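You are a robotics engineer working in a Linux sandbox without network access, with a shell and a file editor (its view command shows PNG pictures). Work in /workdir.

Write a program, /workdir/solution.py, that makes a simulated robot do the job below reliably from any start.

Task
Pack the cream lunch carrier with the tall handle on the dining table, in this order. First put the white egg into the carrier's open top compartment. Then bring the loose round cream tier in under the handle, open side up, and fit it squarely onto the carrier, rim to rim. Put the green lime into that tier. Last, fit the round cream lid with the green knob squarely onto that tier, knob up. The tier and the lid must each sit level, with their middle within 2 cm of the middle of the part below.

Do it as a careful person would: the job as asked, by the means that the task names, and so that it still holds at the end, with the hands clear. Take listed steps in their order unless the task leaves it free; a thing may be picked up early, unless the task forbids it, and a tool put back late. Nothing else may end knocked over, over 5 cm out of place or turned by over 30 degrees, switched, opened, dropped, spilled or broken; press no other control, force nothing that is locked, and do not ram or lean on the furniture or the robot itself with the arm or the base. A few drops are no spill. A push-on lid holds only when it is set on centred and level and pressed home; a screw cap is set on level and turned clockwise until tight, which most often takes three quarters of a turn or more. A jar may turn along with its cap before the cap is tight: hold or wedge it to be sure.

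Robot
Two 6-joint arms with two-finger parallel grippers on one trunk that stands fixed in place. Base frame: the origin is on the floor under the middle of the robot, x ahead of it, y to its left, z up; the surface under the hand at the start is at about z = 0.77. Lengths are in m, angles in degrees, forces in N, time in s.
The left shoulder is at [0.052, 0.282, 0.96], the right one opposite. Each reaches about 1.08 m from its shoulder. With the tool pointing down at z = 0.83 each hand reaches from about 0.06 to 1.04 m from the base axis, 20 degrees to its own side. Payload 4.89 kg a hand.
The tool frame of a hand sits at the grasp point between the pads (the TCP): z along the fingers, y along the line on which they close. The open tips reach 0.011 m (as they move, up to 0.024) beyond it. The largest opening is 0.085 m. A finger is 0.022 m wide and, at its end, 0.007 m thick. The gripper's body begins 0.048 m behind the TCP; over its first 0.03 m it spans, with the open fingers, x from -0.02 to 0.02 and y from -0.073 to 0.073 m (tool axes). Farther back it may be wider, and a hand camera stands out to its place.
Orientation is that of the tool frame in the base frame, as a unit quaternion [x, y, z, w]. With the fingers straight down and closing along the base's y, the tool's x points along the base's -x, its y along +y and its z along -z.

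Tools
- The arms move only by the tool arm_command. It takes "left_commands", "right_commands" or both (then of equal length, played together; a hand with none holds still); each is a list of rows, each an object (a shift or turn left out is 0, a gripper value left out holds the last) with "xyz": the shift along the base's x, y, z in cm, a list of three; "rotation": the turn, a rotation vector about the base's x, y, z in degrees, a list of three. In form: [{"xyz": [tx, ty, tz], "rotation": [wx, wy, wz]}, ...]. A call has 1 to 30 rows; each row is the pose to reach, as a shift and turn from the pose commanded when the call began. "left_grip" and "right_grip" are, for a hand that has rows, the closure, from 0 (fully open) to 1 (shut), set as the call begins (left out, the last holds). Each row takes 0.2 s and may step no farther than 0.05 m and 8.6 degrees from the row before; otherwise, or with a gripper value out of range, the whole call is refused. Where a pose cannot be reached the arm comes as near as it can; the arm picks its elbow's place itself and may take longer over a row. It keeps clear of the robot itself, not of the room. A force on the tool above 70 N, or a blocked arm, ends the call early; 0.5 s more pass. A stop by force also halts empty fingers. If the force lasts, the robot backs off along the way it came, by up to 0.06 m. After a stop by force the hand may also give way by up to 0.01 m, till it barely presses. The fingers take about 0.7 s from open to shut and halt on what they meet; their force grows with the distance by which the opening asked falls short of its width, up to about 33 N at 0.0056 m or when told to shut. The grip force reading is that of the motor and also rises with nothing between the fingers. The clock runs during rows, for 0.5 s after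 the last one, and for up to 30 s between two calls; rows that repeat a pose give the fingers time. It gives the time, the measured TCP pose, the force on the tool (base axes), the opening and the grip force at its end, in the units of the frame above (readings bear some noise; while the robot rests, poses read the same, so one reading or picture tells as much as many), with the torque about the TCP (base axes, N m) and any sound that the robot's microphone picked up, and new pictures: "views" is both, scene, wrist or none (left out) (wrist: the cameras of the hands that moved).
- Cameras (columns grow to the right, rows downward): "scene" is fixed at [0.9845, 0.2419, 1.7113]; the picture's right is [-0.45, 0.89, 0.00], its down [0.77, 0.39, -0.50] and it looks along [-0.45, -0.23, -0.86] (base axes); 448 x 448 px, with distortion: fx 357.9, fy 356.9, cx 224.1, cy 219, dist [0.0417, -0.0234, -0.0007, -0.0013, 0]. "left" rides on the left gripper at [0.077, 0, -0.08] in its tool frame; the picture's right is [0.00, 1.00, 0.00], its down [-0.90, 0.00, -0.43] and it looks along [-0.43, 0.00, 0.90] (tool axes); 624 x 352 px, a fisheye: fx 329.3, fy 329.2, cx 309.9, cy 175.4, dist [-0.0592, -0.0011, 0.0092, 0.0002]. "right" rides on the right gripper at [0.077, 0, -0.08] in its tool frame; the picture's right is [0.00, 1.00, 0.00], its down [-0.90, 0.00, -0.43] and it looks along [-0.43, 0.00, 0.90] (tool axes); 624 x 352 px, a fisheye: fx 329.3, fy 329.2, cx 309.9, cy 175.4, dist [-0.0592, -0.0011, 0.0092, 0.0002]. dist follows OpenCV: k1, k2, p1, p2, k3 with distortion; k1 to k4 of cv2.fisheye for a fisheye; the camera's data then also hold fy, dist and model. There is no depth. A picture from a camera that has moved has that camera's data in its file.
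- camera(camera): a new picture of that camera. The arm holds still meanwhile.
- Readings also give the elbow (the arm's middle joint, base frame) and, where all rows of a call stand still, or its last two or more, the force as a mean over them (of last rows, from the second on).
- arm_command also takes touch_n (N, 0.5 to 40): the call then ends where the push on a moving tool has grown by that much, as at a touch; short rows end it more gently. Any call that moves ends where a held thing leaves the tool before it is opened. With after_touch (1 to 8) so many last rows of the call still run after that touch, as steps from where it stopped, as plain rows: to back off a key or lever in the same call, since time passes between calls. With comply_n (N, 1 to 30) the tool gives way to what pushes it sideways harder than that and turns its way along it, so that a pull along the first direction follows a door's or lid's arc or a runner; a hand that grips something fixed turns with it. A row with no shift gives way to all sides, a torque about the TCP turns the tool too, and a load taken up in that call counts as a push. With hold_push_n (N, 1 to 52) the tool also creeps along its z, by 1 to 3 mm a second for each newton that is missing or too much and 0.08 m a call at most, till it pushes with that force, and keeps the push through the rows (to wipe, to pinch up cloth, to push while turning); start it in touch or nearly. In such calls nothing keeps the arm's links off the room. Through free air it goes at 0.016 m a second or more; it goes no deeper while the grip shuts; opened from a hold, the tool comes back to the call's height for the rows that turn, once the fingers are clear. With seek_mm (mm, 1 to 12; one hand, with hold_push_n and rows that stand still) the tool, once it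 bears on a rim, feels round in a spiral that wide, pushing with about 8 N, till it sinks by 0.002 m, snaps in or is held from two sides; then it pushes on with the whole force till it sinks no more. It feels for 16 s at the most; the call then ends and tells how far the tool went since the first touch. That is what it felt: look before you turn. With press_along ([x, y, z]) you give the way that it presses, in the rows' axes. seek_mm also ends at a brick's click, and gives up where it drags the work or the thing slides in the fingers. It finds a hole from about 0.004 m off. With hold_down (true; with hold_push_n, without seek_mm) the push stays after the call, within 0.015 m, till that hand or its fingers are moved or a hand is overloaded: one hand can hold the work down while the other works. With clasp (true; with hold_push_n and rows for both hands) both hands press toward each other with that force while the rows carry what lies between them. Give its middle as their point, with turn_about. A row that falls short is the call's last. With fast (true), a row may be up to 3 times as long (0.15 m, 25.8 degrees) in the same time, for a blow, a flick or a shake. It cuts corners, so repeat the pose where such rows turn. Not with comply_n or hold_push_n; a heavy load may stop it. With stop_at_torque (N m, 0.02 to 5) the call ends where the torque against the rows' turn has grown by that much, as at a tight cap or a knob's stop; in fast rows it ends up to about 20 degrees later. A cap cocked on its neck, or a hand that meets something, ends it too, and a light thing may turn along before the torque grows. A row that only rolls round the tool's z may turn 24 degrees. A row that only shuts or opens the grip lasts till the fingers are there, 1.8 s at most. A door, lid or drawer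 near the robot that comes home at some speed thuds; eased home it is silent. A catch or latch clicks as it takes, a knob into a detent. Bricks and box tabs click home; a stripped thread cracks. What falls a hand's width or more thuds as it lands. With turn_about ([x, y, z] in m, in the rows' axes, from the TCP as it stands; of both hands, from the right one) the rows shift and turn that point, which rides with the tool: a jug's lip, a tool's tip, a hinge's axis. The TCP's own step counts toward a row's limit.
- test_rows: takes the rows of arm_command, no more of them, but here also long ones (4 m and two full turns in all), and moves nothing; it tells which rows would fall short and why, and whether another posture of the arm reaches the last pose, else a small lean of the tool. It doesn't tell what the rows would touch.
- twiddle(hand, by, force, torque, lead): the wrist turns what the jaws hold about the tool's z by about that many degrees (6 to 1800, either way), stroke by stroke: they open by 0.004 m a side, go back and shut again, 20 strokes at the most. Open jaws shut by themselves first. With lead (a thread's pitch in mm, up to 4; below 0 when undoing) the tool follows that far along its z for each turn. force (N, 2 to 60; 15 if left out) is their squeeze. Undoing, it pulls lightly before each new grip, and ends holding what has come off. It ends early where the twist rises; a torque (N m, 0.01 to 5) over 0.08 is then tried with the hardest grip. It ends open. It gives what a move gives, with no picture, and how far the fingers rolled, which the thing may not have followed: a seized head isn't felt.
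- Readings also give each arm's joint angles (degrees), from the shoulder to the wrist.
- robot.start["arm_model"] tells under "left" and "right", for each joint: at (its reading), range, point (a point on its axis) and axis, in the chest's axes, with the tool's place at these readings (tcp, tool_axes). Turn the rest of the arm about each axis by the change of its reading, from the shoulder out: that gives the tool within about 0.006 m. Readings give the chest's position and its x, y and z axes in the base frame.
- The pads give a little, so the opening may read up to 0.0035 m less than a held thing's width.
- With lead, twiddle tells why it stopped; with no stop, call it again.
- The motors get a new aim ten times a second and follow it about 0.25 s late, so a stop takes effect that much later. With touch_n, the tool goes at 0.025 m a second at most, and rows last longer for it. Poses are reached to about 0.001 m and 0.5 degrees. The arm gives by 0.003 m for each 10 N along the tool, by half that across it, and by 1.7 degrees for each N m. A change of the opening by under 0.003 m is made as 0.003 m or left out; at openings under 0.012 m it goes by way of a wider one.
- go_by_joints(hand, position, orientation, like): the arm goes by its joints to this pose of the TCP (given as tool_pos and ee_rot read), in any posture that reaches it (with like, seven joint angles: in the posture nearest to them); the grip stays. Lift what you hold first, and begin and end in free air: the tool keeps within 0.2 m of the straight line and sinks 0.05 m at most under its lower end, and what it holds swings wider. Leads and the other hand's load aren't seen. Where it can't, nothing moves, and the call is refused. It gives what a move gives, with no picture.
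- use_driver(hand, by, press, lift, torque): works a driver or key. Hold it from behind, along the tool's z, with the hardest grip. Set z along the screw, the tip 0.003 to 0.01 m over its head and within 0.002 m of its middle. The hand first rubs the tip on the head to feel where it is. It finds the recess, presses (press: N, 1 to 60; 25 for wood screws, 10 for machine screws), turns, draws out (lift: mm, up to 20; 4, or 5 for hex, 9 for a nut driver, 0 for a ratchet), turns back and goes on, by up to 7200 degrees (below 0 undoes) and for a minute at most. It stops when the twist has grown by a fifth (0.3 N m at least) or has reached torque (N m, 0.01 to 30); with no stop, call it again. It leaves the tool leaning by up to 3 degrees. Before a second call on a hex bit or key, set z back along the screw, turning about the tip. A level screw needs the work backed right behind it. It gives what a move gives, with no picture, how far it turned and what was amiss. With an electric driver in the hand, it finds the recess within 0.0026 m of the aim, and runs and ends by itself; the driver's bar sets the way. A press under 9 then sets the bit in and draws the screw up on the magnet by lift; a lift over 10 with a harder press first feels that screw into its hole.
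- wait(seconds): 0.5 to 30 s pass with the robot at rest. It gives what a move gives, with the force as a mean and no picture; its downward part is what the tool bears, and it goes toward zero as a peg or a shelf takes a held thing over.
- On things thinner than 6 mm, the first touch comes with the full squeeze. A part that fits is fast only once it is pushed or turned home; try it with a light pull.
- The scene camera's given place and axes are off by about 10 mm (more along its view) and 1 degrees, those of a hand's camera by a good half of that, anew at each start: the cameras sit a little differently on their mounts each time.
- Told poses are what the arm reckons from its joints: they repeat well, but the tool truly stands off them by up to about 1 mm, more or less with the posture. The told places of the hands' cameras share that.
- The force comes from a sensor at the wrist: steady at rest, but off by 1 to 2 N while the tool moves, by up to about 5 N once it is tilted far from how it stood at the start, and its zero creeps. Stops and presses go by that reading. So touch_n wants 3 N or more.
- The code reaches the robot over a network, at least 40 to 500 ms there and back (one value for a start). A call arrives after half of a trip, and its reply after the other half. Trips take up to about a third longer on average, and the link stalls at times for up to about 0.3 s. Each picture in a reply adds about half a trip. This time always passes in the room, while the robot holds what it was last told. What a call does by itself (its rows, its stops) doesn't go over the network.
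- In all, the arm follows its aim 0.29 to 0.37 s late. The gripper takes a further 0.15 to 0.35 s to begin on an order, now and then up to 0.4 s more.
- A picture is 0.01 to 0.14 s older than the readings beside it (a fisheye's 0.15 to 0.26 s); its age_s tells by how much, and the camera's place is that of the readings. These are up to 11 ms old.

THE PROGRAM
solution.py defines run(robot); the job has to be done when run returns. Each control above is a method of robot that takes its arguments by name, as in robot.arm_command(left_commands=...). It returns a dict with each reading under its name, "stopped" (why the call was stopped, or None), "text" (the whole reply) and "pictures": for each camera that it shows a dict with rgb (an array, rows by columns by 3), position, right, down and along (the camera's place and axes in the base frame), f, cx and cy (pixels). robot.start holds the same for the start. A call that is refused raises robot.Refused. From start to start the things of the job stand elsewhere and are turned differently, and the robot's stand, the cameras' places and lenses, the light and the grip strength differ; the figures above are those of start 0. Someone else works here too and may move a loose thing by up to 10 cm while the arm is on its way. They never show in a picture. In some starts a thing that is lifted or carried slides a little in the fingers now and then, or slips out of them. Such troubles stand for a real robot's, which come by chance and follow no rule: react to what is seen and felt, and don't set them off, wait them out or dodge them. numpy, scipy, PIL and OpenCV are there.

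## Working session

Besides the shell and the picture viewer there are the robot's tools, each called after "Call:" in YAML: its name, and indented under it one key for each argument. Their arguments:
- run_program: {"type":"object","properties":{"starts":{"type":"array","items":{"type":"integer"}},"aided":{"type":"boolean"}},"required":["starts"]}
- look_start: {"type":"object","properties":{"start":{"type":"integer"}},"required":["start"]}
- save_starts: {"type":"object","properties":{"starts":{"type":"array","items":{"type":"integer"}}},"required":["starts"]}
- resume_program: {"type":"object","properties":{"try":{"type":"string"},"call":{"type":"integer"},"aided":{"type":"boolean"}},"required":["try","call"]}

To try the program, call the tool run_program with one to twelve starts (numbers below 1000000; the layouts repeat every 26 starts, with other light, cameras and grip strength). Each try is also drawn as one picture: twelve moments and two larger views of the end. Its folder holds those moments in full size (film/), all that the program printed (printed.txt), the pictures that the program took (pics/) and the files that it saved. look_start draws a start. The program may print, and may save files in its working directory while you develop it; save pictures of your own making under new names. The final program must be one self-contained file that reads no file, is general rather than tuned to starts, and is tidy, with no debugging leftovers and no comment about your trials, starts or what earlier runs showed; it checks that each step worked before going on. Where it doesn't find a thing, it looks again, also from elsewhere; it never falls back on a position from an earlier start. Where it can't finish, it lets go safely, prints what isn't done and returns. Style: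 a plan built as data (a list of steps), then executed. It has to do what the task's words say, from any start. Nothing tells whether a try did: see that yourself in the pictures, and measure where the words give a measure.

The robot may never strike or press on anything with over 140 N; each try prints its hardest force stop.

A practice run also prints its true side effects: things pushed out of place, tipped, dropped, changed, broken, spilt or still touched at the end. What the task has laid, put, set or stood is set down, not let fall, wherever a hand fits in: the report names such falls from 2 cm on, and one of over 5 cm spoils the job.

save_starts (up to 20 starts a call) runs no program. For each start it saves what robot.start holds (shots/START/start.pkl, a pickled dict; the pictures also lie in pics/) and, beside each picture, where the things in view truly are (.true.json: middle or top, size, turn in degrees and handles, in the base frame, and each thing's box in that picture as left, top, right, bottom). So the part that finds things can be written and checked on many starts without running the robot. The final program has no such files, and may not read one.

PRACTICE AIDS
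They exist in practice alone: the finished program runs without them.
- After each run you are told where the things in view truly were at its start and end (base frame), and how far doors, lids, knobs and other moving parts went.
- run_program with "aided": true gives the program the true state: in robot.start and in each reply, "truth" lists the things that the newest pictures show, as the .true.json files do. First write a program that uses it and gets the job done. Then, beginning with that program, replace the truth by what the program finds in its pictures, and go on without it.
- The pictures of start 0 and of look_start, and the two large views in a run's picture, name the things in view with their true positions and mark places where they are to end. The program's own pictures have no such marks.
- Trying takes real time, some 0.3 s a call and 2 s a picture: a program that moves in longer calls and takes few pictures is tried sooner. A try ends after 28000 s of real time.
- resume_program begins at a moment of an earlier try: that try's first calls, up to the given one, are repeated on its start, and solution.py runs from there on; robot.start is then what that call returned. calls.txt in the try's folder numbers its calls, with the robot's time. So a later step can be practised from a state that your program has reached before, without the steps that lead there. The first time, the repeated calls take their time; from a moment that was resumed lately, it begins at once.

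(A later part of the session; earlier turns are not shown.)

```bash
cd /workdir/dev && wc -l parts/*.py && cat build.sh && cat parts/a_base.py parts/b_hand.py
```

```text
  121 parts/a_base.py
   28 parts/b_hand.py
  363 parts/c_see.py
   81 parts/d_world.py
  199 parts/e_arm.py
   64 parts/f_grip.py
   60 parts/g_plan.py
  430 parts/h_job.py
 1346 total
#!/bin/sh
cd /workdir/dev
cat parts/*.py > ../solution.py
[ "$1" = dev ] && cat tail.py >> ../solution.py
[ -n "$2" ] && echo "FAULT = '$2'" >> ../solution.py && cat faults.py >> ../solution.py
python3 -c "compile(open('../solution.py').read(),'s','exec')" && wc -l ../solution.py
"""Pack the lunch carrier: egg, tier, lime, lid.

The things are found by fitting their shapes to the hand cameras' pictures.  Grasps and
ways are checked against a model of the arm and a map of what stands on the table.  All
that goes into the carrier is brought in from the side, under the handle.
"""
from contextlib import suppress
from copy import copy
from dataclasses import dataclass, field, replace
from functools import lru_cache
from itertools import islice, product

import cv2
import numpy as np
from scipy import ndimage
from scipy.spatial.transform import Rotation

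# Sizes in metres.  Heights within a thing count from its foot.
TABLE = 0.77
TIER_RADIUS, TIER_BORE, TIER_HEIGHT, TIER_FLOOR, TIER_FOOT = 0.078, 0.072, 0.059, 0.010, 0.005
TIER_PITCH = TIER_HEIGHT - TIER_FOOT
POST_OFFSET, BAR_HEIGHT, ROD_RADIUS = 0.0915, 0.2625, 0.0045
LID_RADIUS, LID_PLUG, KNOB_RADIUS, KNOB_FOOT, KNOB_TOP = 0.079, 0.006, 0.0112, 0.032, 0.045
EGG_HALF = np.array([0.0288, 0.0214, 0.0193])
LIME_HALF = np.array([0.0211, 0.0211, 0.0186])
FULL_OPENING = 0.085
UP = np.array([0.0, 0.0, 1.0])
DOWNWARD = np.diag([-1.0, 1.0, -1.0])


class Setback(Exception):
    """A move or a check didn't come out as meant."""


# ------------------------------------------------------------------ geometry

def unit(v):
    return v / np.maximum(np.linalg.norm(v, axis=-1, keepdims=True), 1e-12)


def turn(rotvec):
    return Rotation.from_rotvec(rotvec).as_matrix()


def heading(degrees):
    angle = np.radians(degrees)
    return np.stack([np.cos(angle), np.sin(angle), np.zeros_like(angle)], axis=-1)


def bearing(v):
    return np.degrees(np.arctan2(v[..., 1], v[..., 0]))


def apart(a, b):
    """The distance as seen from above."""
    return np.linalg.norm((a - b)[..., :2], axis=-1)


def wrap(degrees):
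    return (degrees + 180.0) % 360.0 - 180.0


@dataclass
class Pose:
    """A place and axes (as columns)."""
    at: np.ndarray
    axes: np.ndarray = field(default_factory=lambda: np.eye(3))

    def __call__(self, points):
        return points @ self.axes.T + self.at

    def __matmul__(self, other):
        return Pose(self(other.at), self.axes @ other.axes)

    def inverse(self):
        return Pose(-self.at @ self.axes, self.axes.T)

    def nudged(self, change):
        return Pose(self.at + change[:3], turn(change[3:]) @ self.axes)

    @property
    def yaw(self):
        return bearing(self.axes[:, 0])

    @property
    def tilt(self):
        return np.degrees(np.arccos(np.clip(self.axes[2, 2], -1.0, 1.0)))


def differ(a, b, distance, degrees):
    return (np.linalg.norm(a.at - b.at) > distance
            or Rotation.from_matrix(a.axes @ b.axes.T).magnitude() > np.radians(degrees))


def shifted(pose, shift):
    return Pose(pose.at + shift, pose.axes)


def upright(at, yaw=0.0):
    return Pose(np.array(at, float), turn(np.radians(yaw) * UP))


def tool_axes(angles):
    """From yaw, tilt and lean.  All 0 is straight down; a tilt swings the fingers toward the yaw."""
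    return Rotation.from_euler("ZYX", np.multiply(angles, (1, -1, 1)), degrees=True).as_matrix() @ DOWNWARD


def ring(radius, height, count=48):
    a = np.arange(count) * 2 * np.pi / count
    return np.column_stack([radius * np.cos(a), radius * np.sin(a), np.full(count, height)])


def lathe(profile, count=48):
    return np.vstack([ring(radius, height, count) for radius, height in profile])


def ovoid(half):
    a = np.radians(np.arange(-85, 86, 10))
    return lathe(zip(np.cos(a), np.sin(a)), 32) * half + half[2] * UP


# ------------------------------------------------------------------ the hand's shape

PAD_BALLS = 12


def finger_reach(opening):
    """How far the finger tips stand out beyond the TCP."""
    return -0.0332 + np.sqrt(0.0575 ** 2 - (opening / 2 - 0.0055) ** 2)


def hand_balls(opening):
    """Balls (x, y, z, radius; tool axes) that fill the hand: first the pads, then the rest."""
    tip, side = finger_reach(opening), opening / 2
    knuckle = np.array([side + 0.025, tip - 0.051])
    crank = np.array([0.055 + 0.08 * opening, tip - 0.099])
    pads, links = [], []
    for s, x in product((-1, 1), (-1, 1)):
        pads += [(0.007 * x, s * (side + 0.0035), tip - back, 0.004) for back in (0.004, 0.013, 0.022)]
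        links += [(0.006 * x, s * (side + 0.006), tip - 0.034, 0.007),
                  (0.011 * x, s * (side + 0.007), tip - 0.047, 0.008),
                  (0.008 * x, s * (side * 0.6 + 0.010), tip - 0.066, 0.012)]
        links += [(0.006 * x, s * y, z, 0.008) for y, z in np.linspace(knuckle, crank, 4)]
    body = [(0, y, z, 0.021) for y in (-0.024, 0, 0.024) for z in (-0.070, -0.088)]
    body += [(0, 0, z, 0.041) for z in (-0.120, -0.145, -0.170, -0.195)]
    camera = [(0.083, 0, -0.092, 0.025), (0.052, 0, -0.108, 0.012)]
    return np.array(pads + links + body + camera)
```

```bash
cd /workdir/dev && cat parts/c_see.py
```

```text
# ------------------------------------------------------------------ pictures and shapes

@lru_cache(maxsize=12)
def colour_layers(view):
    """How much each pixel looks like each of the materials."""
    red, green, blue = cv2.split(cv2.GaussianBlur(view.lens["rgb"].astype(np.float32), (0, 0), 0.7))
    bright = max(float(np.percentile(red, 70)), 60.0)
    hue = (green + blue) / (2 * red + 20)
    wood = ((blue < 0.56 * red) & (green > 0.40 * red) & (green < 0.88 * red)
            & (green > 1.2 * blue) & (red > 0.2 * bright))
    return {
        "cream": (green + blue - red) / (1.6 * bright),
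        "cream hue": np.clip((hue - 0.5) / 0.3, 0, 1) * np.clip(green / (0.25 * bright) - 1, 0, 1),
        "bluish": 2 + 8 * (blue - red) / (blue + red + 20),
        "green": (green - red) / (0.5 * bright),
        "green hue": np.clip(((green - red) / (green + red + 20) + 0.02) / 0.1, 0, 2),
        "lime hue": np.clip((green - np.maximum(red, 1.3 * blue)) / (green + 20) / 0.15, 0, 1),
        "red": ((green < 0.42 * red) & (blue > 0.7 * green) & (red > 0.4 * bright)).astype(np.float32),
        "wood": cv2.erode(wood.astype(np.float32), np.ones((3, 3))),
    }


class View:
    """One picture.  `mount` is the error of the camera's told place, shared by its pictures."""

    def __init__(self, picture, mount, tool, opening):
        self.lens, self.mount, self.tool, self.opening = picture, mount, tool, opening
        self.told = Pose(np.array(picture["position"]),
                         np.column_stack([picture[k] for k in ("right", "down", "along")]))
        self.open = np.ones(picture["rgb"].shape[:2], np.float32)
        self.mask_fingers()

    def mask_fingers(self):
        """Mark the part of the picture that the hand's own fingers leave open."""
        self.open[:] = 1.0
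        balls = hand_balls(self.opening)
        balls = balls[balls[:, 2] > -0.065]
        places = self.tool(balls[:, :3])
        radii = (balls[:, 3] + 0.002) * self.lens["f"] / np.linalg.norm(places - self.eye, axis=1)
        for (u, v), radius in zip(self.project(places), radii):
            cv2.circle(self.open, (int(u), int(v)), int(radius), 0.0, -1)

    def without(self, cloud):
        """The same picture less the part that a convex thing hides."""
        view = copy(self)
        view.open = cv2.fillConvexPoly(self.open.copy(), cv2.convexHull(self.project(cloud).astype(np.int32)), 0.0)
        return view

    def frame(self, mount=None):
        mount = self.mount if mount is None else mount
        return self.told @ Pose(mount[:3], turn(mount[3:]))

    @property
    def eye(self):
        return self.frame().at

    def project(self, points, mount=None):
        local = self.frame(mount).inverse()(points)
        side = np.hypot(local[..., 0], local[..., 1]) + 1e-9
        angle = np.minimum(np.arctan2(side, local[..., 2]), 1.4)
        k, a2 = self.lens["dist"], angle * angle
        scale = angle * (1 + a2 * (k[0] + a2 * (k[1] + a2 * (k[2] + a2 * k[3])))) / side
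        return (local[..., :2] * scale[..., None] * (self.lens["f"], self.lens["fy"])
                + (self.lens["cx"], self.lens["cy"]))

    def sample(self, layer, pixels):
        """A layer's values at a table of pixels; 0 outside the picture."""
        image = self.open if layer == "open" else colour_layers(self)[layer]
        return cv2.remap(image, pixels.astype(np.float32), None, cv2.INTER_LINEAR)

    def shows(self, pixels, border=4):
        rows, columns = self.open.shape
        inside = np.all((pixels > border) & (pixels < (columns - border, rows - border)), axis=-1)
        return inside & (self.sample("open", pixels[None])[0] > 0.5)


@dataclass
class Outline:
    """The silhouette of a convex part, brighter in `layer` than what lies around it."""
    cloud: np.ndarray
    layer: str
    hue: str
    count: int = 48
    heights: tuple = (-1.0, 1.0)

    def lines(self, eye):
        ray = unit(self.cloud.mean(0) - eye)
        across = unit(np.cross(ray, (0.31, 0.53, 0.05)))
        rays = self.cloud - eye
        flat = rays @ np.column_stack([across, np.cross(ray, across)]) / (rays @ ray)[:, None]
        order = cv2.convexHull(flat.astype(np.float32) * 100, returnPoints=False)[:, 0]
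        order = np.append(order, order[0])
        way = np.append(0, np.cumsum(np.linalg.norm(np.diff(unit(rays[order]), axis=0), axis=1)))
        stops = (np.arange(self.count) + 0.5) / self.count * way[-1]
        points, ahead, behind = (
            np.column_stack([np.interp((stops + shift) % way[-1], way, c) for c in self.cloud[order].T])
            for shift in (0.0, way[-1] / 100, -way[-1] / 100))
        keep = (points[:, 2] > self.heights[0]) & (points[:, 2] < self.heights[1])
        return points[keep], unit(ahead - behind)[keep]

    def evidence(self, profile, scale, rough):
        """The step from inside to outside along each profile."""
        layer = self.hue if rough else self.layer
        step = profile(layer, -1.25) - profile(layer, 1.25)
        return step if rough else step * np.clip(profile(self.hue, -2.0) * 2, 0, 1)


@dataclass
class Stripe:
    """A narrow band; one that runs `round_wall` shows only on the side of the camera."""
    points: np.ndarray
    along: np.ndarray
    half_width: float
    layer: str
    round_wall: bool = False

    def lines(self, eye):
        keep = np.ones(len(self.points), bool)
        if self.round_wall:
            keep = np.sum(unit(eye - self.points) * unit(self.points * (1, 1, 0)), axis=1) > 0.1
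        return self.points[keep], self.along[keep]

    def evidence(self, profile, scale, rough):
        """How far the band stands out from both of its sides along each profile."""
        half = self.half_width * scale
        left = profile(self.layer, -0.5 * half) - profile(self.layer, -half - 1.5)
        right = profile(self.layer, 0.5 * half) - profile(self.layer, half + 1.5)
        return np.sqrt(np.maximum(left, 0) * np.maximum(right, 0))


def green_band(height):
    points = ring(0.0778, height)
    return Stripe(points, np.cross(UP, unit(points * (1, 1, 0))), 0.0022, "green", round_wall=True)


def handle_rods():
    heights, spans = np.linspace(0.09, 0.245, 12), np.linspace(-0.075, 0.075, 12)
    posts = [(s * POST_OFFSET, 0, z) for s in (-1, 1) for z in heights]
    bar = [(x, 0, BAR_HEIGHT) for x in spans]
    return Stripe(np.array(posts + bar), np.array([UP] * len(posts) + [heading(0)] * len(bar)),
                  ROD_RADIUS, "cream")


@dataclass
class Shape:
    """How a thing looks: its features, the first being its main outline."""
    name: str
    features: list
    radius: float
    height: float
    yaws: tuple = (0.0,)

    @property
    def slack(self):
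        """The ways in which it can lie otherwise than guessed, as long as it stands."""
        return TURNED if len(self.yaws) > 1 else STANDING


TIER_WALL, TIER_TOP = 0.0774, [(0.0785, 0.056), (0.0770, 0.0603)]
TIER_CLOUD = lathe([(TIER_WALL, TIER_FOOT)] + TIER_TOP)
LID_CLOUD = lathe([(0.0783, LID_PLUG), (0.0783, 0.0177), (0.046, KNOB_FOOT)])
KNOB = Outline(lathe([(KNOB_RADIUS, KNOB_FOOT), (KNOB_RADIUS, KNOB_TOP)], 24), "green hue", "green hue", 16)

EGG = Shape("egg", [Outline(ovoid(EGG_HALF), "cream", "cream hue", 32)], 0.024, 0.039, (0.0, 60.0, 120.0))
EGG_ON_CREAM = replace(EGG, features=[Outline(ovoid(EGG_HALF), "bluish", "bluish", 32)])
LIME = Shape("lime", [Outline(ovoid(LIME_HALF), "green", "lime hue", 32)], 0.021, 0.038)
TIER = Shape("tier", [Outline(TIER_CLOUD, "cream", "cream hue"), green_band(TIER_PITCH)], TIER_RADIUS, TIER_HEIGHT)
LID = Shape("lid", [Outline(LID_CLOUD, "cream", "cream hue"), KNOB], LID_RADIUS, KNOB_FOOT)
HANDLE = Shape("handle", [handle_rods()], POST_OFFSET, BAR_HEIGHT)


def carrier_shape(tiers, covered=False):
    """The carrier's body with so many tiers on its base; if `covered`, its rim makes no outline."""
    foot = tiers * TIER_PITCH - TIER_FOOT
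    outline = Outline(np.vstack([ring(TIER_WALL, 0.0), lathe(TIER_TOP) + foot * UP]), "cream", "cream hue",
                      heights=(-1.0, foot + TIER_PITCH if covered else 1.0))
    bands = [green_band(foot + (1 - k) * TIER_PITCH) for k in range(tiers + 1)]
    return Shape("carrier", [outline] + bands, TIER_RADIUS, foot + TIER_HEIGHT)


def stacked(shape, covered=False):
    """A tier or lid on the carrier: its lower edge makes no outline."""
    outline = replace(shape.features[0], heights=(0.012, TIER_PITCH if covered else 1.0))
    return replace(shape, features=[outline] + shape.features[1:])


# ------------------------------------------------------------------ fitting shapes to pictures

STANDING = np.array([0.05, 0.05, 1e-5, 1e-5, 1e-5, 1e-5])
TURNED = np.array([0.05, 0.05, 1e-5, 1e-5, 1e-5, 1.0])
ANYHOW = np.array([0.02, 0.02, 0.02, 0.2, 0.2, 1e-5])


@dataclass
class Edges:
    """Points of a shape, and where in one picture they were seen."""
    view: View
    points: np.ndarray
    seen: np.ndarray
    normals: np.ndarray
    weights: np.ndarray
    features: np.ndarray

    def misses(self, pose, mount=None):
        return np.sum((self.view.project(pose(self.points), mount) - self.seen) * self.normals, axis=1)


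def find_edges(shape, pose, view, reach):
    """Search across each of the shape's lines, `reach` metres to either side."""
    eye = pose.inverse()(view.eye)
    found = []
    for index, feature in enumerate(shape.features):
        points, along = feature.lines(eye)
        if not len(points):
            continue
        pixels = view.project(pose(points))
        keep = view.shows(pixels)
        if not keep.any():
            continue
        points, along, pixels = points[keep], along[keep], pixels[keep]
        normals = unit(view.project(pose(points + 1e-4 * along)) - pixels) @ np.array([[0, 1], [-1, 0]])
        if isinstance(feature, Outline):
            inward = view.project(pose(points + 0.01 * (feature.cloud.mean(0) - points))) - pixels
            normals *= -np.sign(np.sum(normals * inward, axis=1))[:, None]
        scale = view.lens["f"] / np.linalg.norm(points - eye, axis=1)[:, None]
        offsets = np.linspace(-1, 1, 33) * np.maximum(reach * scale, 2.0)

        def profile(layer, shift):
            return view.sample(layer, pixels[:, None] + (offsets + shift)[..., None] * normals[:, None])

        evidence = feature.evidence(profile, scale, rough=reach > 0.004)
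        best = np.argmax(evidence * (1 - 0.4 * np.linspace(-1, 1, 33) ** 2), axis=1)
        rows = np.arange(len(best))
        peak = evidence[rows, best]
        crest = np.maximum(evidence - 0.6 * peak[:, None], 0) * (np.abs(np.arange(33) - best[:, None]) <= 10)
        crest *= np.abs(offsets - offsets[rows, best][:, None]) < np.maximum(2.0, 0.002 * scale)
        offset = np.sum(crest * offsets, axis=1) / np.maximum(crest.sum(axis=1), 1e-9)
        weights = np.clip((peak - 0.04) / 0.08, 0, 1) * (best > 0) * (best < 32)
        found.append((points, pixels + offset[:, None] * normals, normals, weights, np.full(len(best), index)))
    return Edges(view, *map(np.concatenate, zip(*found))) if found else None


@dataclass(eq=False)
class Sighting:
    """A shape's pose as some pictures give it; `slack` is how far it may be from `guess`."""
    shape: Shape
    pose: Pose
    views: list
    slack: np.ndarray
    guess: Pose = None
    edges: list = None

    def measure(self, reach):
        self.guess = self.guess or self.pose
        self.edges = [e for e in (find_edges(self.shape, self.pose, v, reach) for v in self.views) if e]

    def fit(self, widest=0.016):
        for reach in (r for r in (0.03, 0.016, 0.008, 0.005, 0.0035, 0.002) if r <= widest):
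            self.measure(reach)
            adjust([self], reach)
        return self

    def support(self, feature=None):
        """The share of the lines in view at which an edge lies, and their number."""
        hits = [np.zeros(0)]
        for e in self.edges:
            tolerance = np.maximum(1.3, 0.0012 * e.view.lens["f"] / np.linalg.norm(e.view.eye - self.pose.at))
            hit = e.weights * (np.abs(e.misses(self.pose)) < tolerance)
            hits.append(hit if feature is None else hit[e.features == feature])
        hits = np.concatenate(hits)
        return hits.sum() / (len(hits) + 2), len(hits)


MOUNT_SLACK = np.array([0.005] * 3 + [0.01] * 3)


def adjust(sightings, reach, mounts=()):
    """Robust least squares on the sightings' poses and, if given, the cameras' mounts."""
    steps = np.eye(6) * 1e-5
    size = 6 * (len(sightings) + len(mounts))
    for _ in range(3):
        normal, pull = np.zeros((size, size)), np.zeros(size)

        def hold(first, strayed, slack):
            columns = np.arange(first, first + 6)
            normal[columns, columns] += slack ** -2.0
            pull[columns] -= strayed * slack ** -2.0

        for k, mount in enumerate(mounts):
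            hold(6 * k, mount, MOUNT_SLACK)
        for k, s in enumerate(sightings, len(mounts)):
            twist = Rotation.from_matrix(s.pose.axes @ s.guess.axes.T).as_rotvec()
            hold(6 * k, np.append(s.pose.at - s.guess.at, twist), s.slack)
            nudged = [s.pose.nudged(step) for step in steps]
            for e in s.edges:
                misses = e.misses(s.pose)
                slopes, columns = [e.misses(pose) for pose in nudged], list(range(6 * k, 6 * k + 6))
                for m, mount in enumerate(mounts):
                    if mount is e.view.mount:
                        slopes += [e.misses(s.pose, mount + step) for step in steps]
                        columns += range(6 * m, 6 * m + 6)
                slopes = (np.array(slopes) - misses) / 1e-5
                spread = max(0.6, 0.3 * reach * e.view.lens["f"] / np.linalg.norm(e.view.eye - s.pose.at))
                weights = e.weights / (spread ** 2 + misses ** 2)
                normal[np.ix_(columns, columns)] += (slopes * weights) @ slopes.T
                pull[columns] -= slopes @ (weights * misses)
        changes = np.linalg.solve(normal, pull).reshape(-1, 6)
        for mount, change in zip(mounts, changes):
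            mount += change
        for s, change in zip(sightings, changes[len(mounts):]):
            s.pose = s.pose.nudged(change)


def likely_places(shape, views, low, high, foot, count=6):
    """The places within a box at which the pictures agree on a patch of the shape's colour and size."""
    cell = 0.004
    rim = shape.radius + 0.02
    xs, ys = (np.arange(a - rim, b + rim, cell) for a, b in zip(low, high))
    heights = foot + shape.height * np.array([0.1, 0.5, 0.9])
    planes = np.stack(np.broadcast_arrays(xs[:, None], ys, heights[:, None, None]), axis=-1)
    colour, cover = 0.0, 0.0
    for view in views:
        pixels = view.project(planes).reshape(-1, len(ys), 2)
        shown = view.sample("open", pixels)
        colour = colour + shown * view.sample(shape.features[0].hue, pixels)
        cover = cover + shown
    colour, cover = (layer.reshape(planes.shape[:3]).mean(axis=0)
                     for layer in ((colour / np.maximum(cover, 0.5)) ** 3, np.minimum(cover, 1)))
    span = np.arange(-round(rim / cell), round(rim / cell) + 1) * cell
    distance = np.hypot(span[:, None], span)

    def mean(zone):
        zone = zone.astype(np.float32) / zone.sum()
        return cv2.filter2D(colour, -1, zone) / np.maximum(cv2.filter2D(cover, -1, zone), 0.5)

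    score = mean(distance < shape.radius) - mean((distance > shape.radius + 0.004) & (distance < rim))
    peaks = np.argwhere((score == ndimage.maximum_filter(score, 11)) & (score > 0.08))
    peaks = sorted(peaks, key=lambda p: -score[tuple(p)])[:count]
    return [np.array([xs[i], ys[j], foot]) for i, j in peaks]


def spot(shape, views, middle, reach, foot=TABLE):
    """Sightings of an upright shape round a point, the best supported first."""
    sightings = []
    for at in likely_places(shape, views, middle[:2] - reach, middle[:2] + reach, foot):
        tries = [Sighting(shape, upright(at, yaw), views, shape.slack).fit(0.4 * shape.radius) for yaw in shape.yaws]
        sightings.append(max(tries, key=merit))
    return sorted(sightings, key=merit, reverse=True)


def stands_free(sighting, others):
    return all(apart(sighting.pose.at, other.pose.at) > sighting.shape.radius + other.shape.radius - 0.005
               for other in others)


def merit(sighting):
    """How well a sighting is borne out: its outline has to be, and its marks where in view."""
    shares = [sighting.support(k) for k in range(len(sighting.shape.features))]
    outline, lines = shares[0]
    marks = [share for share, count in shares[1:] if count >= 6]
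    return outline * min(1.0, lines / 16) * (0.4 + 0.6 * min(1.0, 1.5 * np.mean(marks)) if marks else 1.0)
```

```bash
cd /workdir/dev && cat parts/d_world.py parts/e_arm.py
```

```text
# ------------------------------------------------------------------ what stands on the table

RED_SHARE = 0.0
CELL = 0.008
GRID_X, GRID_Y = np.arange(0.2, 1.15, CELL), np.arange(-0.65, 0.75, CELL)
LEVELS = np.arange(0, 0.23, CELL)


def cells_of(points):
    """The map's indices under these points."""
    return tuple(np.clip(np.rint((points[..., k] - grid[0]) / CELL).astype(int), 0, len(grid) - 1)
                 for k, grid in enumerate((GRID_X, GRID_Y)))


def carve(views, sightings):
    """The table's area, and the heights of all on it but the sighted things.

    Space is empty where wood shows through it.  What is left counts if it reaches down to the table,
    overhangs something that does, or is a red cap, as a see-through jar shows nothing else.
    """
    space = np.stack(np.broadcast_arrays(GRID_X[:, None], GRID_Y, TABLE + LEVELS[:, None, None]), axis=-1)
    votes = {layer: np.zeros(space.shape[:3], np.int16) for layer in ("wood", "red", "open")}
    for view, level in product(views, range(len(LEVELS))):
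        pixels = view.project(space[level])
        for layer, count in votes.items():
            count[level] += view.sample(layer, pixels) > 0.9
    solid = votes["wood"] == 0
    patches, count = ndimage.label(ndimage.binary_opening(~solid[0], iterations=2))
    if not count:
        raise Setback("the table isn't seen")
    bare = patches == 1 + np.argmax(np.bincount(patches.ravel())[1:])
    border = cv2.convexHull(np.argwhere(bare)[:, ::-1].astype(np.int32))
    area = ndimage.binary_erosion(cv2.fillConvexPoly(np.zeros(bare.shape, np.uint8), border, 1), iterations=2)
    solid &= area
    for s in sightings:
        solid &= apart(space[0], s.pose.at) > 1.2 * s.shape.radius + 0.015

    tops = (LEVELS + CELL)[:, None, None]
    standing = ndimage.grey_opening(np.cumprod(solid, axis=0).sum(axis=0) * CELL, 2)
    red = votes["red"] >= np.maximum(2, RED_SHARE * votes["open"])
    counted = solid & ((tops <= ndimage.grey_dilation(standing, 7)) | red)
    return area, ndimage.grey_opening(ndimage.grey_closing((counted * tops).max(axis=0), 3), 3)


class Scene:
    """What the arms have to keep off: the table, the map of what is on it, and the job's things."""

    def __init__(self):
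        self.things = {}
        self.handle_yaw = 0.0
        self.area = None
        self.set_map(np.zeros((len(GRID_X), len(GRID_Y))))

    def set_map(self, heights):
        heights[0] = LEVELS[-1]  # the robot's stand
        levels = np.arange(0, LEVELS[-1] + 0.1, CELL)
        self.distances = (ndimage.distance_transform_edt(levels >= heights[..., None]) - 0.5) * CELL

    @property
    def handle(self):
        """The carrier's frame: x along the bar and away from the robot, y to the left."""
        return upright(self.things["carrier"].pose.at, self.handle_yaw)

    def clearance(self, balls, skip=None):
        """The least gap to any of each set of balls."""
        points = balls[..., :3]
        cells = (points - (GRID_X[0], GRID_Y[0], TABLE)) / CELL
        gaps = [ndimage.map_coordinates(self.distances, np.moveaxis(cells, -1, 0), order=1, mode="nearest")]
        for name, thing in self.things.items():
            if name != skip:
                beside = apart(points, thing.pose.at) - thing.shape.radius
                above = points[..., 2] - thing.pose.at[2] - thing.shape.height
                gaps.append(np.hypot(np.maximum(beside, 0), np.maximum(above, 0)))
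        if "carrier" in self.things:
            x, y, z = np.moveaxis(self.handle.inverse()(points), -1, 0)
            x, z = np.abs(x) - POST_OFFSET, z - BAR_HEIGHT
            gaps.append(np.hypot(np.hypot(np.maximum(x, 0), np.maximum(z, 0)) + np.minimum(np.maximum(x, z), 0), y)
                        - ROD_RADIUS)
        return np.min(np.min(gaps, axis=0) - balls[..., 3], axis=-1)


# ------------------------------------------------------------------ the arms

UPPER_ARM, FOREARM, WRIST_ASIDE, WRIST_LINK, TOOL_LENGTH, LINK_RADIUS = 0.425, 0.392, 0.134, 0.1, 0.242, 0.052
CAMERA_AT, CAMERA_PITCH = np.array([0.077, 0.0, -0.08]), 25.5
CRUISE = 1.16
STILL = [{"xyz": [0, 0, 0]}] * 2
PARKED = {"left": (0.30, 0.62, 1.20), "right": (0.42, -0.42, CRUISE)}


def rows_through(corners, step):
    """Stances (place, yaw, tilt, lean) along straight lines, `step` metres and 7 degrees apart at most."""
    rows = []
    for a, b in zip(corners, corners[1:]):
        count = np.ceil(max(np.linalg.norm(b[:3] - a[:3]) / step, np.linalg.norm(b[3:] - a[3:]) / 7.0, 1))
        rows.append(np.linspace(a, b, int(count) + 1)[1:])
    return np.vstack(rows)


class Arm:
    """One arm: its model, its readings and its moves.  `load` is the held thing's pose in the tool frame."""

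    def __init__(self, robot, readings, side):
        self.robot, self.readings, self.side = robot, readings, side
        self.base = np.add(readings["chest position"], readings["arm_model"][side]["point"][0])
        self.inward = 1.0 if side == "right" else -1.0
        self.mount = np.zeros(6)
        self.held = self.load = None
        self.parked = Pose(np.array(PARKED[side]), DOWNWARD)

    @property
    def pose(self):
        return Pose(np.array(self.readings[self.side + "_tool_pos"]),
                    Rotation.from_quat(self.readings[self.side + "_ee_rot"]).as_matrix())

    @property
    def opening(self):
        return self.readings[self.side + "_grip_width"]

    @property
    def squeeze(self):
        return self.readings[self.side + "_grasp_force"]

    def facing(self, wrist):
        """The first joint's angle."""
        aside = np.arcsin(WRIST_ASIDE / np.maximum(apart(wrist, self.base), WRIST_ASIDE))
        return bearing(wrist - self.base) - self.inward * np.degrees(aside)

    def stance(self, pose):
        """A tool pose as place, yaw, tilt and lean, with the yaw that the wrist can roll to."""
        yaw, tilt, lean = Rotation.from_matrix(pose.axes @ DOWNWARD).as_euler("ZYX", degrees=True)
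        facing = self.facing(pose.at - TOOL_LENGTH * pose.axes[:, 2])
        return np.append(pose.at, (facing + wrap(yaw - facing), -tilt, lean))

    def body(self, stances, opening):
        """For each stance: the leeway to the joints' limits, and the balls that hand, load and arm fill."""
        at, axes = stances[:, :3], tool_axes(stances[:, 3:])
        along = axes[:, :, 2]
        wrist = at - TOOL_LENGTH * along
        left = heading(self.facing(wrist) + 90)
        link = unit(np.cross(along, left))
        inner = wrist - WRIST_LINK * link
        outer = inner - self.inward * WRIST_ASIDE * left
        span = np.linalg.norm(outer - self.base, axis=1, keepdims=True)
        ray = (outer - self.base) / span
        run = (span ** 2 + UPPER_ARM ** 2 - FOREARM ** 2) / (2 * span)
        elbow = self.base + run * ray + np.sqrt(np.maximum(UPPER_ARM ** 2 - run ** 2, 0)) * np.cross(ray, left)
        bend = np.degrees(np.arccos(np.abs(np.sum(along * left, axis=1))))
        roll = np.degrees(np.arccos(np.clip(np.sum(-axes[:, :, 0] * link, axis=1), -1, 1)))
        leeway = np.min([span[:, 0] - 0.18, UPPER_ARM + FOREARM - 0.003 - span[:, 0], apart(wrist, self.base) - 0.24,
                         0.002 * (bend - 15), 0.002 * (172 - roll)], axis=0)

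        local = hand_balls(opening)
        if self.held:
            local = np.vstack([local, self.load_balls()])
        lines = [(elbow, outer, 10), (outer, inner, 4), (inner, wrist, 4), (wrist, wrist + 0.03 * along, 2)]
        points = [np.einsum("nij,kj->nki", axes, local[:, :3]) + at[:, None]]
        points += [np.linspace(a - 0.02 * unit(b - a), b + 0.02 * unit(b - a), n, axis=1) for a, b, n in lines]
        points = np.concatenate(points, axis=1)
        radii = np.append(local[:, 3], np.full(points.shape[1] - len(local), LINK_RADIUS))
        return leeway, np.dstack([points, np.broadcast_to(radii, points.shape[:2])])

    def load_balls(self):
        radius = self.held.height / 2
        middles = self.load(ring(self.held.radius - 0.85 * radius, radius, 12))
        return np.column_stack([middles, np.full(len(middles), radius)])

    def command(self, rows, **options):
        try:
            reply = self.robot.arm_command(**{self.side + "_commands": rows}, **options)
        except self.robot.Refused as refusal:
            raise Setback(f"a move was refused ({refusal})")
        self.readings.update(reply)
        return reply["stopped"]

    def follow(self, stances, touch=None):
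        """Go through the stances; tells whether a touch of `touch` newtons ended the move."""
        options = {"touch_n": touch} if touch else {}
        stances = np.vstack([stances, stances[-1]])
        for part in np.array_split(stances, np.ceil(len(stances) / 24)):
            now = self.pose
            turns = Rotation.from_matrix(tool_axes(part[:, 3:]) @ now.axes.T).as_rotvec(degrees=True)
            stopped = self.command([{"xyz": (100 * (at - now.at)).tolist(), "rotation": rotation.tolist()}
                                    for at, rotation in zip(part[:, :3], turns)], **options)
            if stopped and touch and "as much as was asked" in stopped:
                return True
            if stopped:
                raise Setback(stopped.split(";")[0])
        if np.linalg.norm(self.pose.at - stances[-1, :3]) > 0.008:
            raise Setback(f"the {self.side} arm fell short")
        return False

    def slide(self, *poses, touch=None, step=0.02):
        """Go straight from pose to pose."""
        return self.follow(rows_through([self.stance(p) for p in (self.pose, *poses)], step), touch)

    def set_opening(self, opening):
        self.command(STILL, **{self.side + "_grip": max(0.0, 1 - opening / FULL_OPENING)})

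    def open_wide(self):
        if self.opening < FULL_OPENING - 0.003:
            self.set_opening(FULL_OPENING)

    def holds(self, widths):
        return widths[0] < self.opening < widths[1] and self.squeeze > 3.0

    def look(self):
        picture = self.robot.camera(camera=self.side)["pictures"][self.side]
        return View(picture, self.mount, self.pose, self.opening)


def looking_at(target, side, elevation, distance):
    """The tool pose whose camera sees the target from that bearing and that angle above it."""
    axes = tool_axes((side + 180, 90 - elevation - CAMERA_PITCH, 0))
    rise = np.radians(elevation)
    return Pose(target + distance * (np.cos(rise) * heading(side) + np.sin(rise) * UP) - axes @ CAMERA_AT, axes)


# ------------------------------------------------------------------ ways

def gaps(scene, arm, stances, opening, skip=None):
    """How far each stance is from a collision or a joint's limit."""
    leeway, balls = arm.body(np.array(stances), opening)
    return np.minimum(leeway, scene.clearance(balls, skip))


def ceiling(arm, stance):
    """The greatest height over a stance that the arm reaches with ease."""
    raised = stance + np.outer(np.arange(0, 0.5, 0.01), np.append(UP, np.zeros(3)))
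    leeway, _ = arm.body(raised, arm.opening)
    return raised[leeway > 0.02, 2].max(initial=stance[2])


def detours(scene, start, goal, offset):
    """Lists of corners: none, one to either side, or arcs round the carrier for a point at `offset` from the TCP."""
    yield []
    for aside in (-0.15, -0.10, -0.05, 0.05, 0.10, 0.15):
        yield [(start[:3] + goal[:3]) / 2 + aside * heading(bearing(goal - start) + 90)]
    if "carrier" in scene.things:
        middle = scene.handle.at - offset
        first, last = (bearing(stance[:3] - middle) % 360 for stance in (start, goal))
        sides = [a for a in range(120, 241, 30) if min(first, last) < a < max(first, last)]
        for radius, passed in product((0.15, 0.18, 0.21, 0.25, 0.30), range(len(sides))):
            yield [middle + radius * heading(a) for a in sides[passed:]][::1 if first < last else -1]


def drawn_in(arm, stance):
    """Lists of corners: none, or one nearer to the shoulder where the arm is stretched far."""
    yield []
    if apart(stance[:3], arm.base) > 0.75:
        yield [stance[:3] + 0.15 * unit(arm.base - stance[:3])]


def find_way(scene, arm, goal):
    """Up, across and down to the goal.  An empty hand goes above the things; a load is kept low."""
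    start, end = arm.stance(arm.pose), arm.stance(goal)
    offset = goal.axes @ arm.load.at if arm.held else np.zeros(3)
    low, high = sorted((start[2], end[2]))
    lowest = low if arm.held else high if apart(start, end) < 0.12 else TABLE + 0.28
    levels = [max(lowest, high), *np.arange(lowest, max(lowest, CRUISE) + 0.09, 0.04)]
    ceilings = [ceiling(arm, start), ceiling(arm, end)]
    ways = []
    for level, first, arc, last in product(levels, drawn_in(arm, start), detours(scene, start, end, offset),
                                           drawn_in(arm, end)):
        places = np.array([(x, y, level) for x, y, *_ in (start, *first, *arc, *last, end)])
        places[[0, -1], 2] = np.minimum(level, ceilings)
        run = np.append(0, np.cumsum(apart(places[1:], places[:-1]) + 1e-6))
        across = np.hstack([places, start[3:] + np.outer(run / run[-1], end[3:] - start[3:])])
        climb = abs(level - start[2]) + abs(level - end[2])
        ways.append((run[-1] + (2.5 * climb + 0.3 * level if arm.held else 0.5 * climb), across))
    leaving, arriving = gaps(scene, arm, [start, end], arm.opening)
    step = 0.03 if arm.held else 0.04
    for margin, (_, across) in product((0.018, 0.009), sorted(ways, key=lambda way: way[0])):
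        legs = [rows_through(corners, step) for corners in ([start, across[0]], across, [across[-1], end])]
        rise, level, fall = (gaps(scene, arm, leg, arm.opening).min() for leg in legs)
        if level > margin and rise > min(0.01, leaving - 0.005) and fall > np.clip(arriving - 0.003, 0.0, 0.01):
            return np.vstack([legs[0], across[0], legs[1], across[-1], legs[2]])
    raise Setback(f"no clear way for the {arm.side} arm")
```

```bash
cd /workdir/dev && cat parts/f_grip.py parts/g_plan.py
```

```text
# ------------------------------------------------------------------ grips

@dataclass
class Grip:
    """A tool pose in the frame of the thing, and the opening that the hand comes down with."""
    pose: Pose
    opening: float
    cost: float = 0.0
    packs: bool = True    # whether the thing can go into the carrier when held so
    wider: float = 0.0    # how much wider the thing is here than at its usual grip


def ball_hold(yaw, tilt, lean=0.0):
    """The pads' ends round the middle of the egg or lime."""
    axes = tool_axes((yaw, tilt, lean))
    return Pose(EGG_HALF[2] * UP - (0.012 + 0.0002 * abs(lean)) * axes[:, 2], axes)


def ball_grips(askew):
    return [Grip(ball_hold(side + off, tilt, lean), opening,
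                 0.2 * abs(tilt - 15) + 0.4 * abs(lean) + cost + 300 * (0.072 - opening))
            for side, (off, cost), tilt, lean, opening
            in product((0, 180), askew, (-30, -15, 0, 15, 30), (-15, 0, 15), (0.072, 0.058))]


def wall_hold(yaw, side=1):
    """The tier's wall between the pads, from above."""
    return Pose(0.045 * UP - side * 0.0745 * heading(yaw + 90), tool_axes((yaw, 0, 0)))


def knob_hold(yaw, tilt):
    """The knob between the pads, whose lowest corners stay just off the lid."""
    axes = tool_axes((yaw, tilt, 0))
    middle = np.array([0.011 * tilt / 50, 0, finger_reach(2 * KNOB_RADIUS)])
    above = 0.0005 + (0.011 - middle[0]) * np.sin(np.radians(tilt))
    return Pose((KNOB_FOOT + above) * UP - axes @ middle, axes)


AROUND = range(0, 360, 15)
EGG_GRIPS = ball_grips([(off, 0.4 * abs(off)) for off in (-24, -12, 0, 12, 24)])
EGG_GRIPS += [replace(grip, packs=False, wider=0.015) for grip in ball_grips([(off, 40.0) for off in (78, 90, 102)])
              if grip.opening > 0.07]
LIME_GRIPS = ball_grips([(off, 0.0) for off in range(0, 180, 15)])
TIER_GRIPS = [Grip(wall_hold(yaw, side), 0.034, packs=side > 0) for yaw in AROUND for side in (1, -1)]
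LID_GRIPS = [Grip(knob_hold(yaw, tilt), 0.046, packs=tilt == 50) for yaw in AROUND for tilt in (0, 25, 50)]
HOVER = 0.05


def choose_grip(scene, arm, thing, grips, least=0.006):
    """The grip with most room round it and least strain in the wrist, or None."""
    best, lowest = None, np.inf
    for opening in {grip.opening for grip in grips}:
        group = [grip for grip in grips if grip.opening == opening]
        stances = np.array([arm.stance(thing.pose @ grip.pose) for grip in group])
        room = np.min([gaps(scene, arm, stances + np.append(lift * UP, np.zeros(3)), opening, thing.shape.name)
                       for lift in (0.0, HOVER, 0.15)], axis=0)
        roll = np.abs(stances[:, 3] - bearing(thing.pose.at - arm.base) + arm.inward * 15)
        costs = np.array([grip.cost for grip in group]) + 0.05 * roll - 800 * np.minimum(room, 0.03)
        costs[room < least] = np.inf
        if costs.min() < lowest:
            best, lowest = group[np.argmin(costs)], costs.min()
    return best


# ------------------------------------------------------------------ the plan

@dataclass(eq=False)
class Step:
    """One thing to pack.  Ways are lists of shifts, in the handle's axes, from the place where it comes to rest."""
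    words: str
    shape: Shape
    hand: str
    grips: list
    hold: Pose          # the tool in the thing's frame as it goes in
    side: float         # the tool's yaw from the handle's as it goes in
    close_to: float
    widths: tuple       # the openings at which it is well held
    open_to: float
    rest: float         # its foot above that of the topmost tier
    way_in: list
    way_out: list
    inside: Shape = None  # how it looks in a tier; None for the things that are stacked

    @property
    def stacks(self):
        return self.inside is None


BALL_WAY = [(0, -0.120, 0.085), (0, -0.050, 0.073), (0, -0.035, 0.070), (0, -0.010, 0.026)]
BALL_WAY_OUT = [(0, -0.003, 0.012), (0, -0.025, 0.055), (0, -0.100, 0.075)]

PLAN = [
    Step("put the egg into the top compartment", EGG, "right", EGG_GRIPS, ball_hold(0, 28), side=90,
         close_to=0.038, widths=(0.036, 0.060), open_to=0.051, rest=TIER_FLOOR, inside=EGG_ON_CREAM,
         way_in=BALL_WAY, way_out=BALL_WAY_OUT),
    Step("fit the loose tier onto the carrier", TIER, "right", TIER_GRIPS, wall_hold(0), side=0,
         close_to=0.0, widths=(0.003, 0.016), open_to=0.052, rest=TIER_PITCH,
         way_in=[(0, -0.125, 0.040), (0, -0.060, 0.026), (0, -0.040, 0.016), (0, 0, 0.016)],
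         way_out=[(0, -0.016, 0.002), (0, -0.016, 0.044), (0, -0.075, 0.060)]),
    Step("put the lime into that tier", LIME, "right", LIME_GRIPS, ball_hold(0, 30), side=90,
         close_to=0.036, widths=(0.034, 0.047), open_to=0.050, rest=TIER_FLOOR, inside=LIME,
         way_in=BALL_WAY, way_out=BALL_WAY_OUT),
    Step("fit the lid onto that tier", LID, "left", LID_GRIPS, knob_hold(0, 50), side=-85,
         close_to=0.0, widths=(0.015, 0.027), open_to=0.046, rest=TIER_HEIGHT - LID_PLUG,
         way_in=[(-0.095, 0.162, 0.036), (0, 0.058, 0.024), (0, 0.040, 0.014), (0, 0, 0.014)],
         way_out=[(-0.001, 0.010, 0.005), (-0.015, 0.110, 0.030)]),
]

# Places (x, y) and yaws from which each hand surveys the table, first and from elsewhere.
SURVEYS = [
    {"left": [(0.75, 0.11, 45), (0.74, 0.36, -90), (0.38, 0.36, 0)],
     "right": [(0.68, -0.42, 90), (0.72, -0.08, -90), (0.60, 0.08, 60), (0.40, 0.10, 0), (0.40, -0.22, 0)]},
    {"left": [(0.50, 0.05, 100), (0.79, 0.24, -20), (0.60, 0.44, -120), (0.42, 0.22, 20)],
     "right": [(0.50, -0.40, 60), (0.80, -0.30, 110), (0.73, -0.06, 10), (0.48, -0.04, -100), (0.45, -0.25, -10)]},
]
# The middle of the area that is searched, and how far it reaches along x and y.
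WORKSPACE = np.array([0.665, 0.025]), np.array([0.415, 0.575])
# Bearings from the handle, elevations and distances from which each hand watches the carrier.
WATCH_POSTS = {"left": [(115, 35, 0.34), (140, 45, 0.36), (100, 45, 0.42)],
               "right": [(-100, 40, 0.32), (-130, 45, 0.36), (-90, 50, 0.38)]}
ATTEMPTS = 12
TOUCH = 4.0
```

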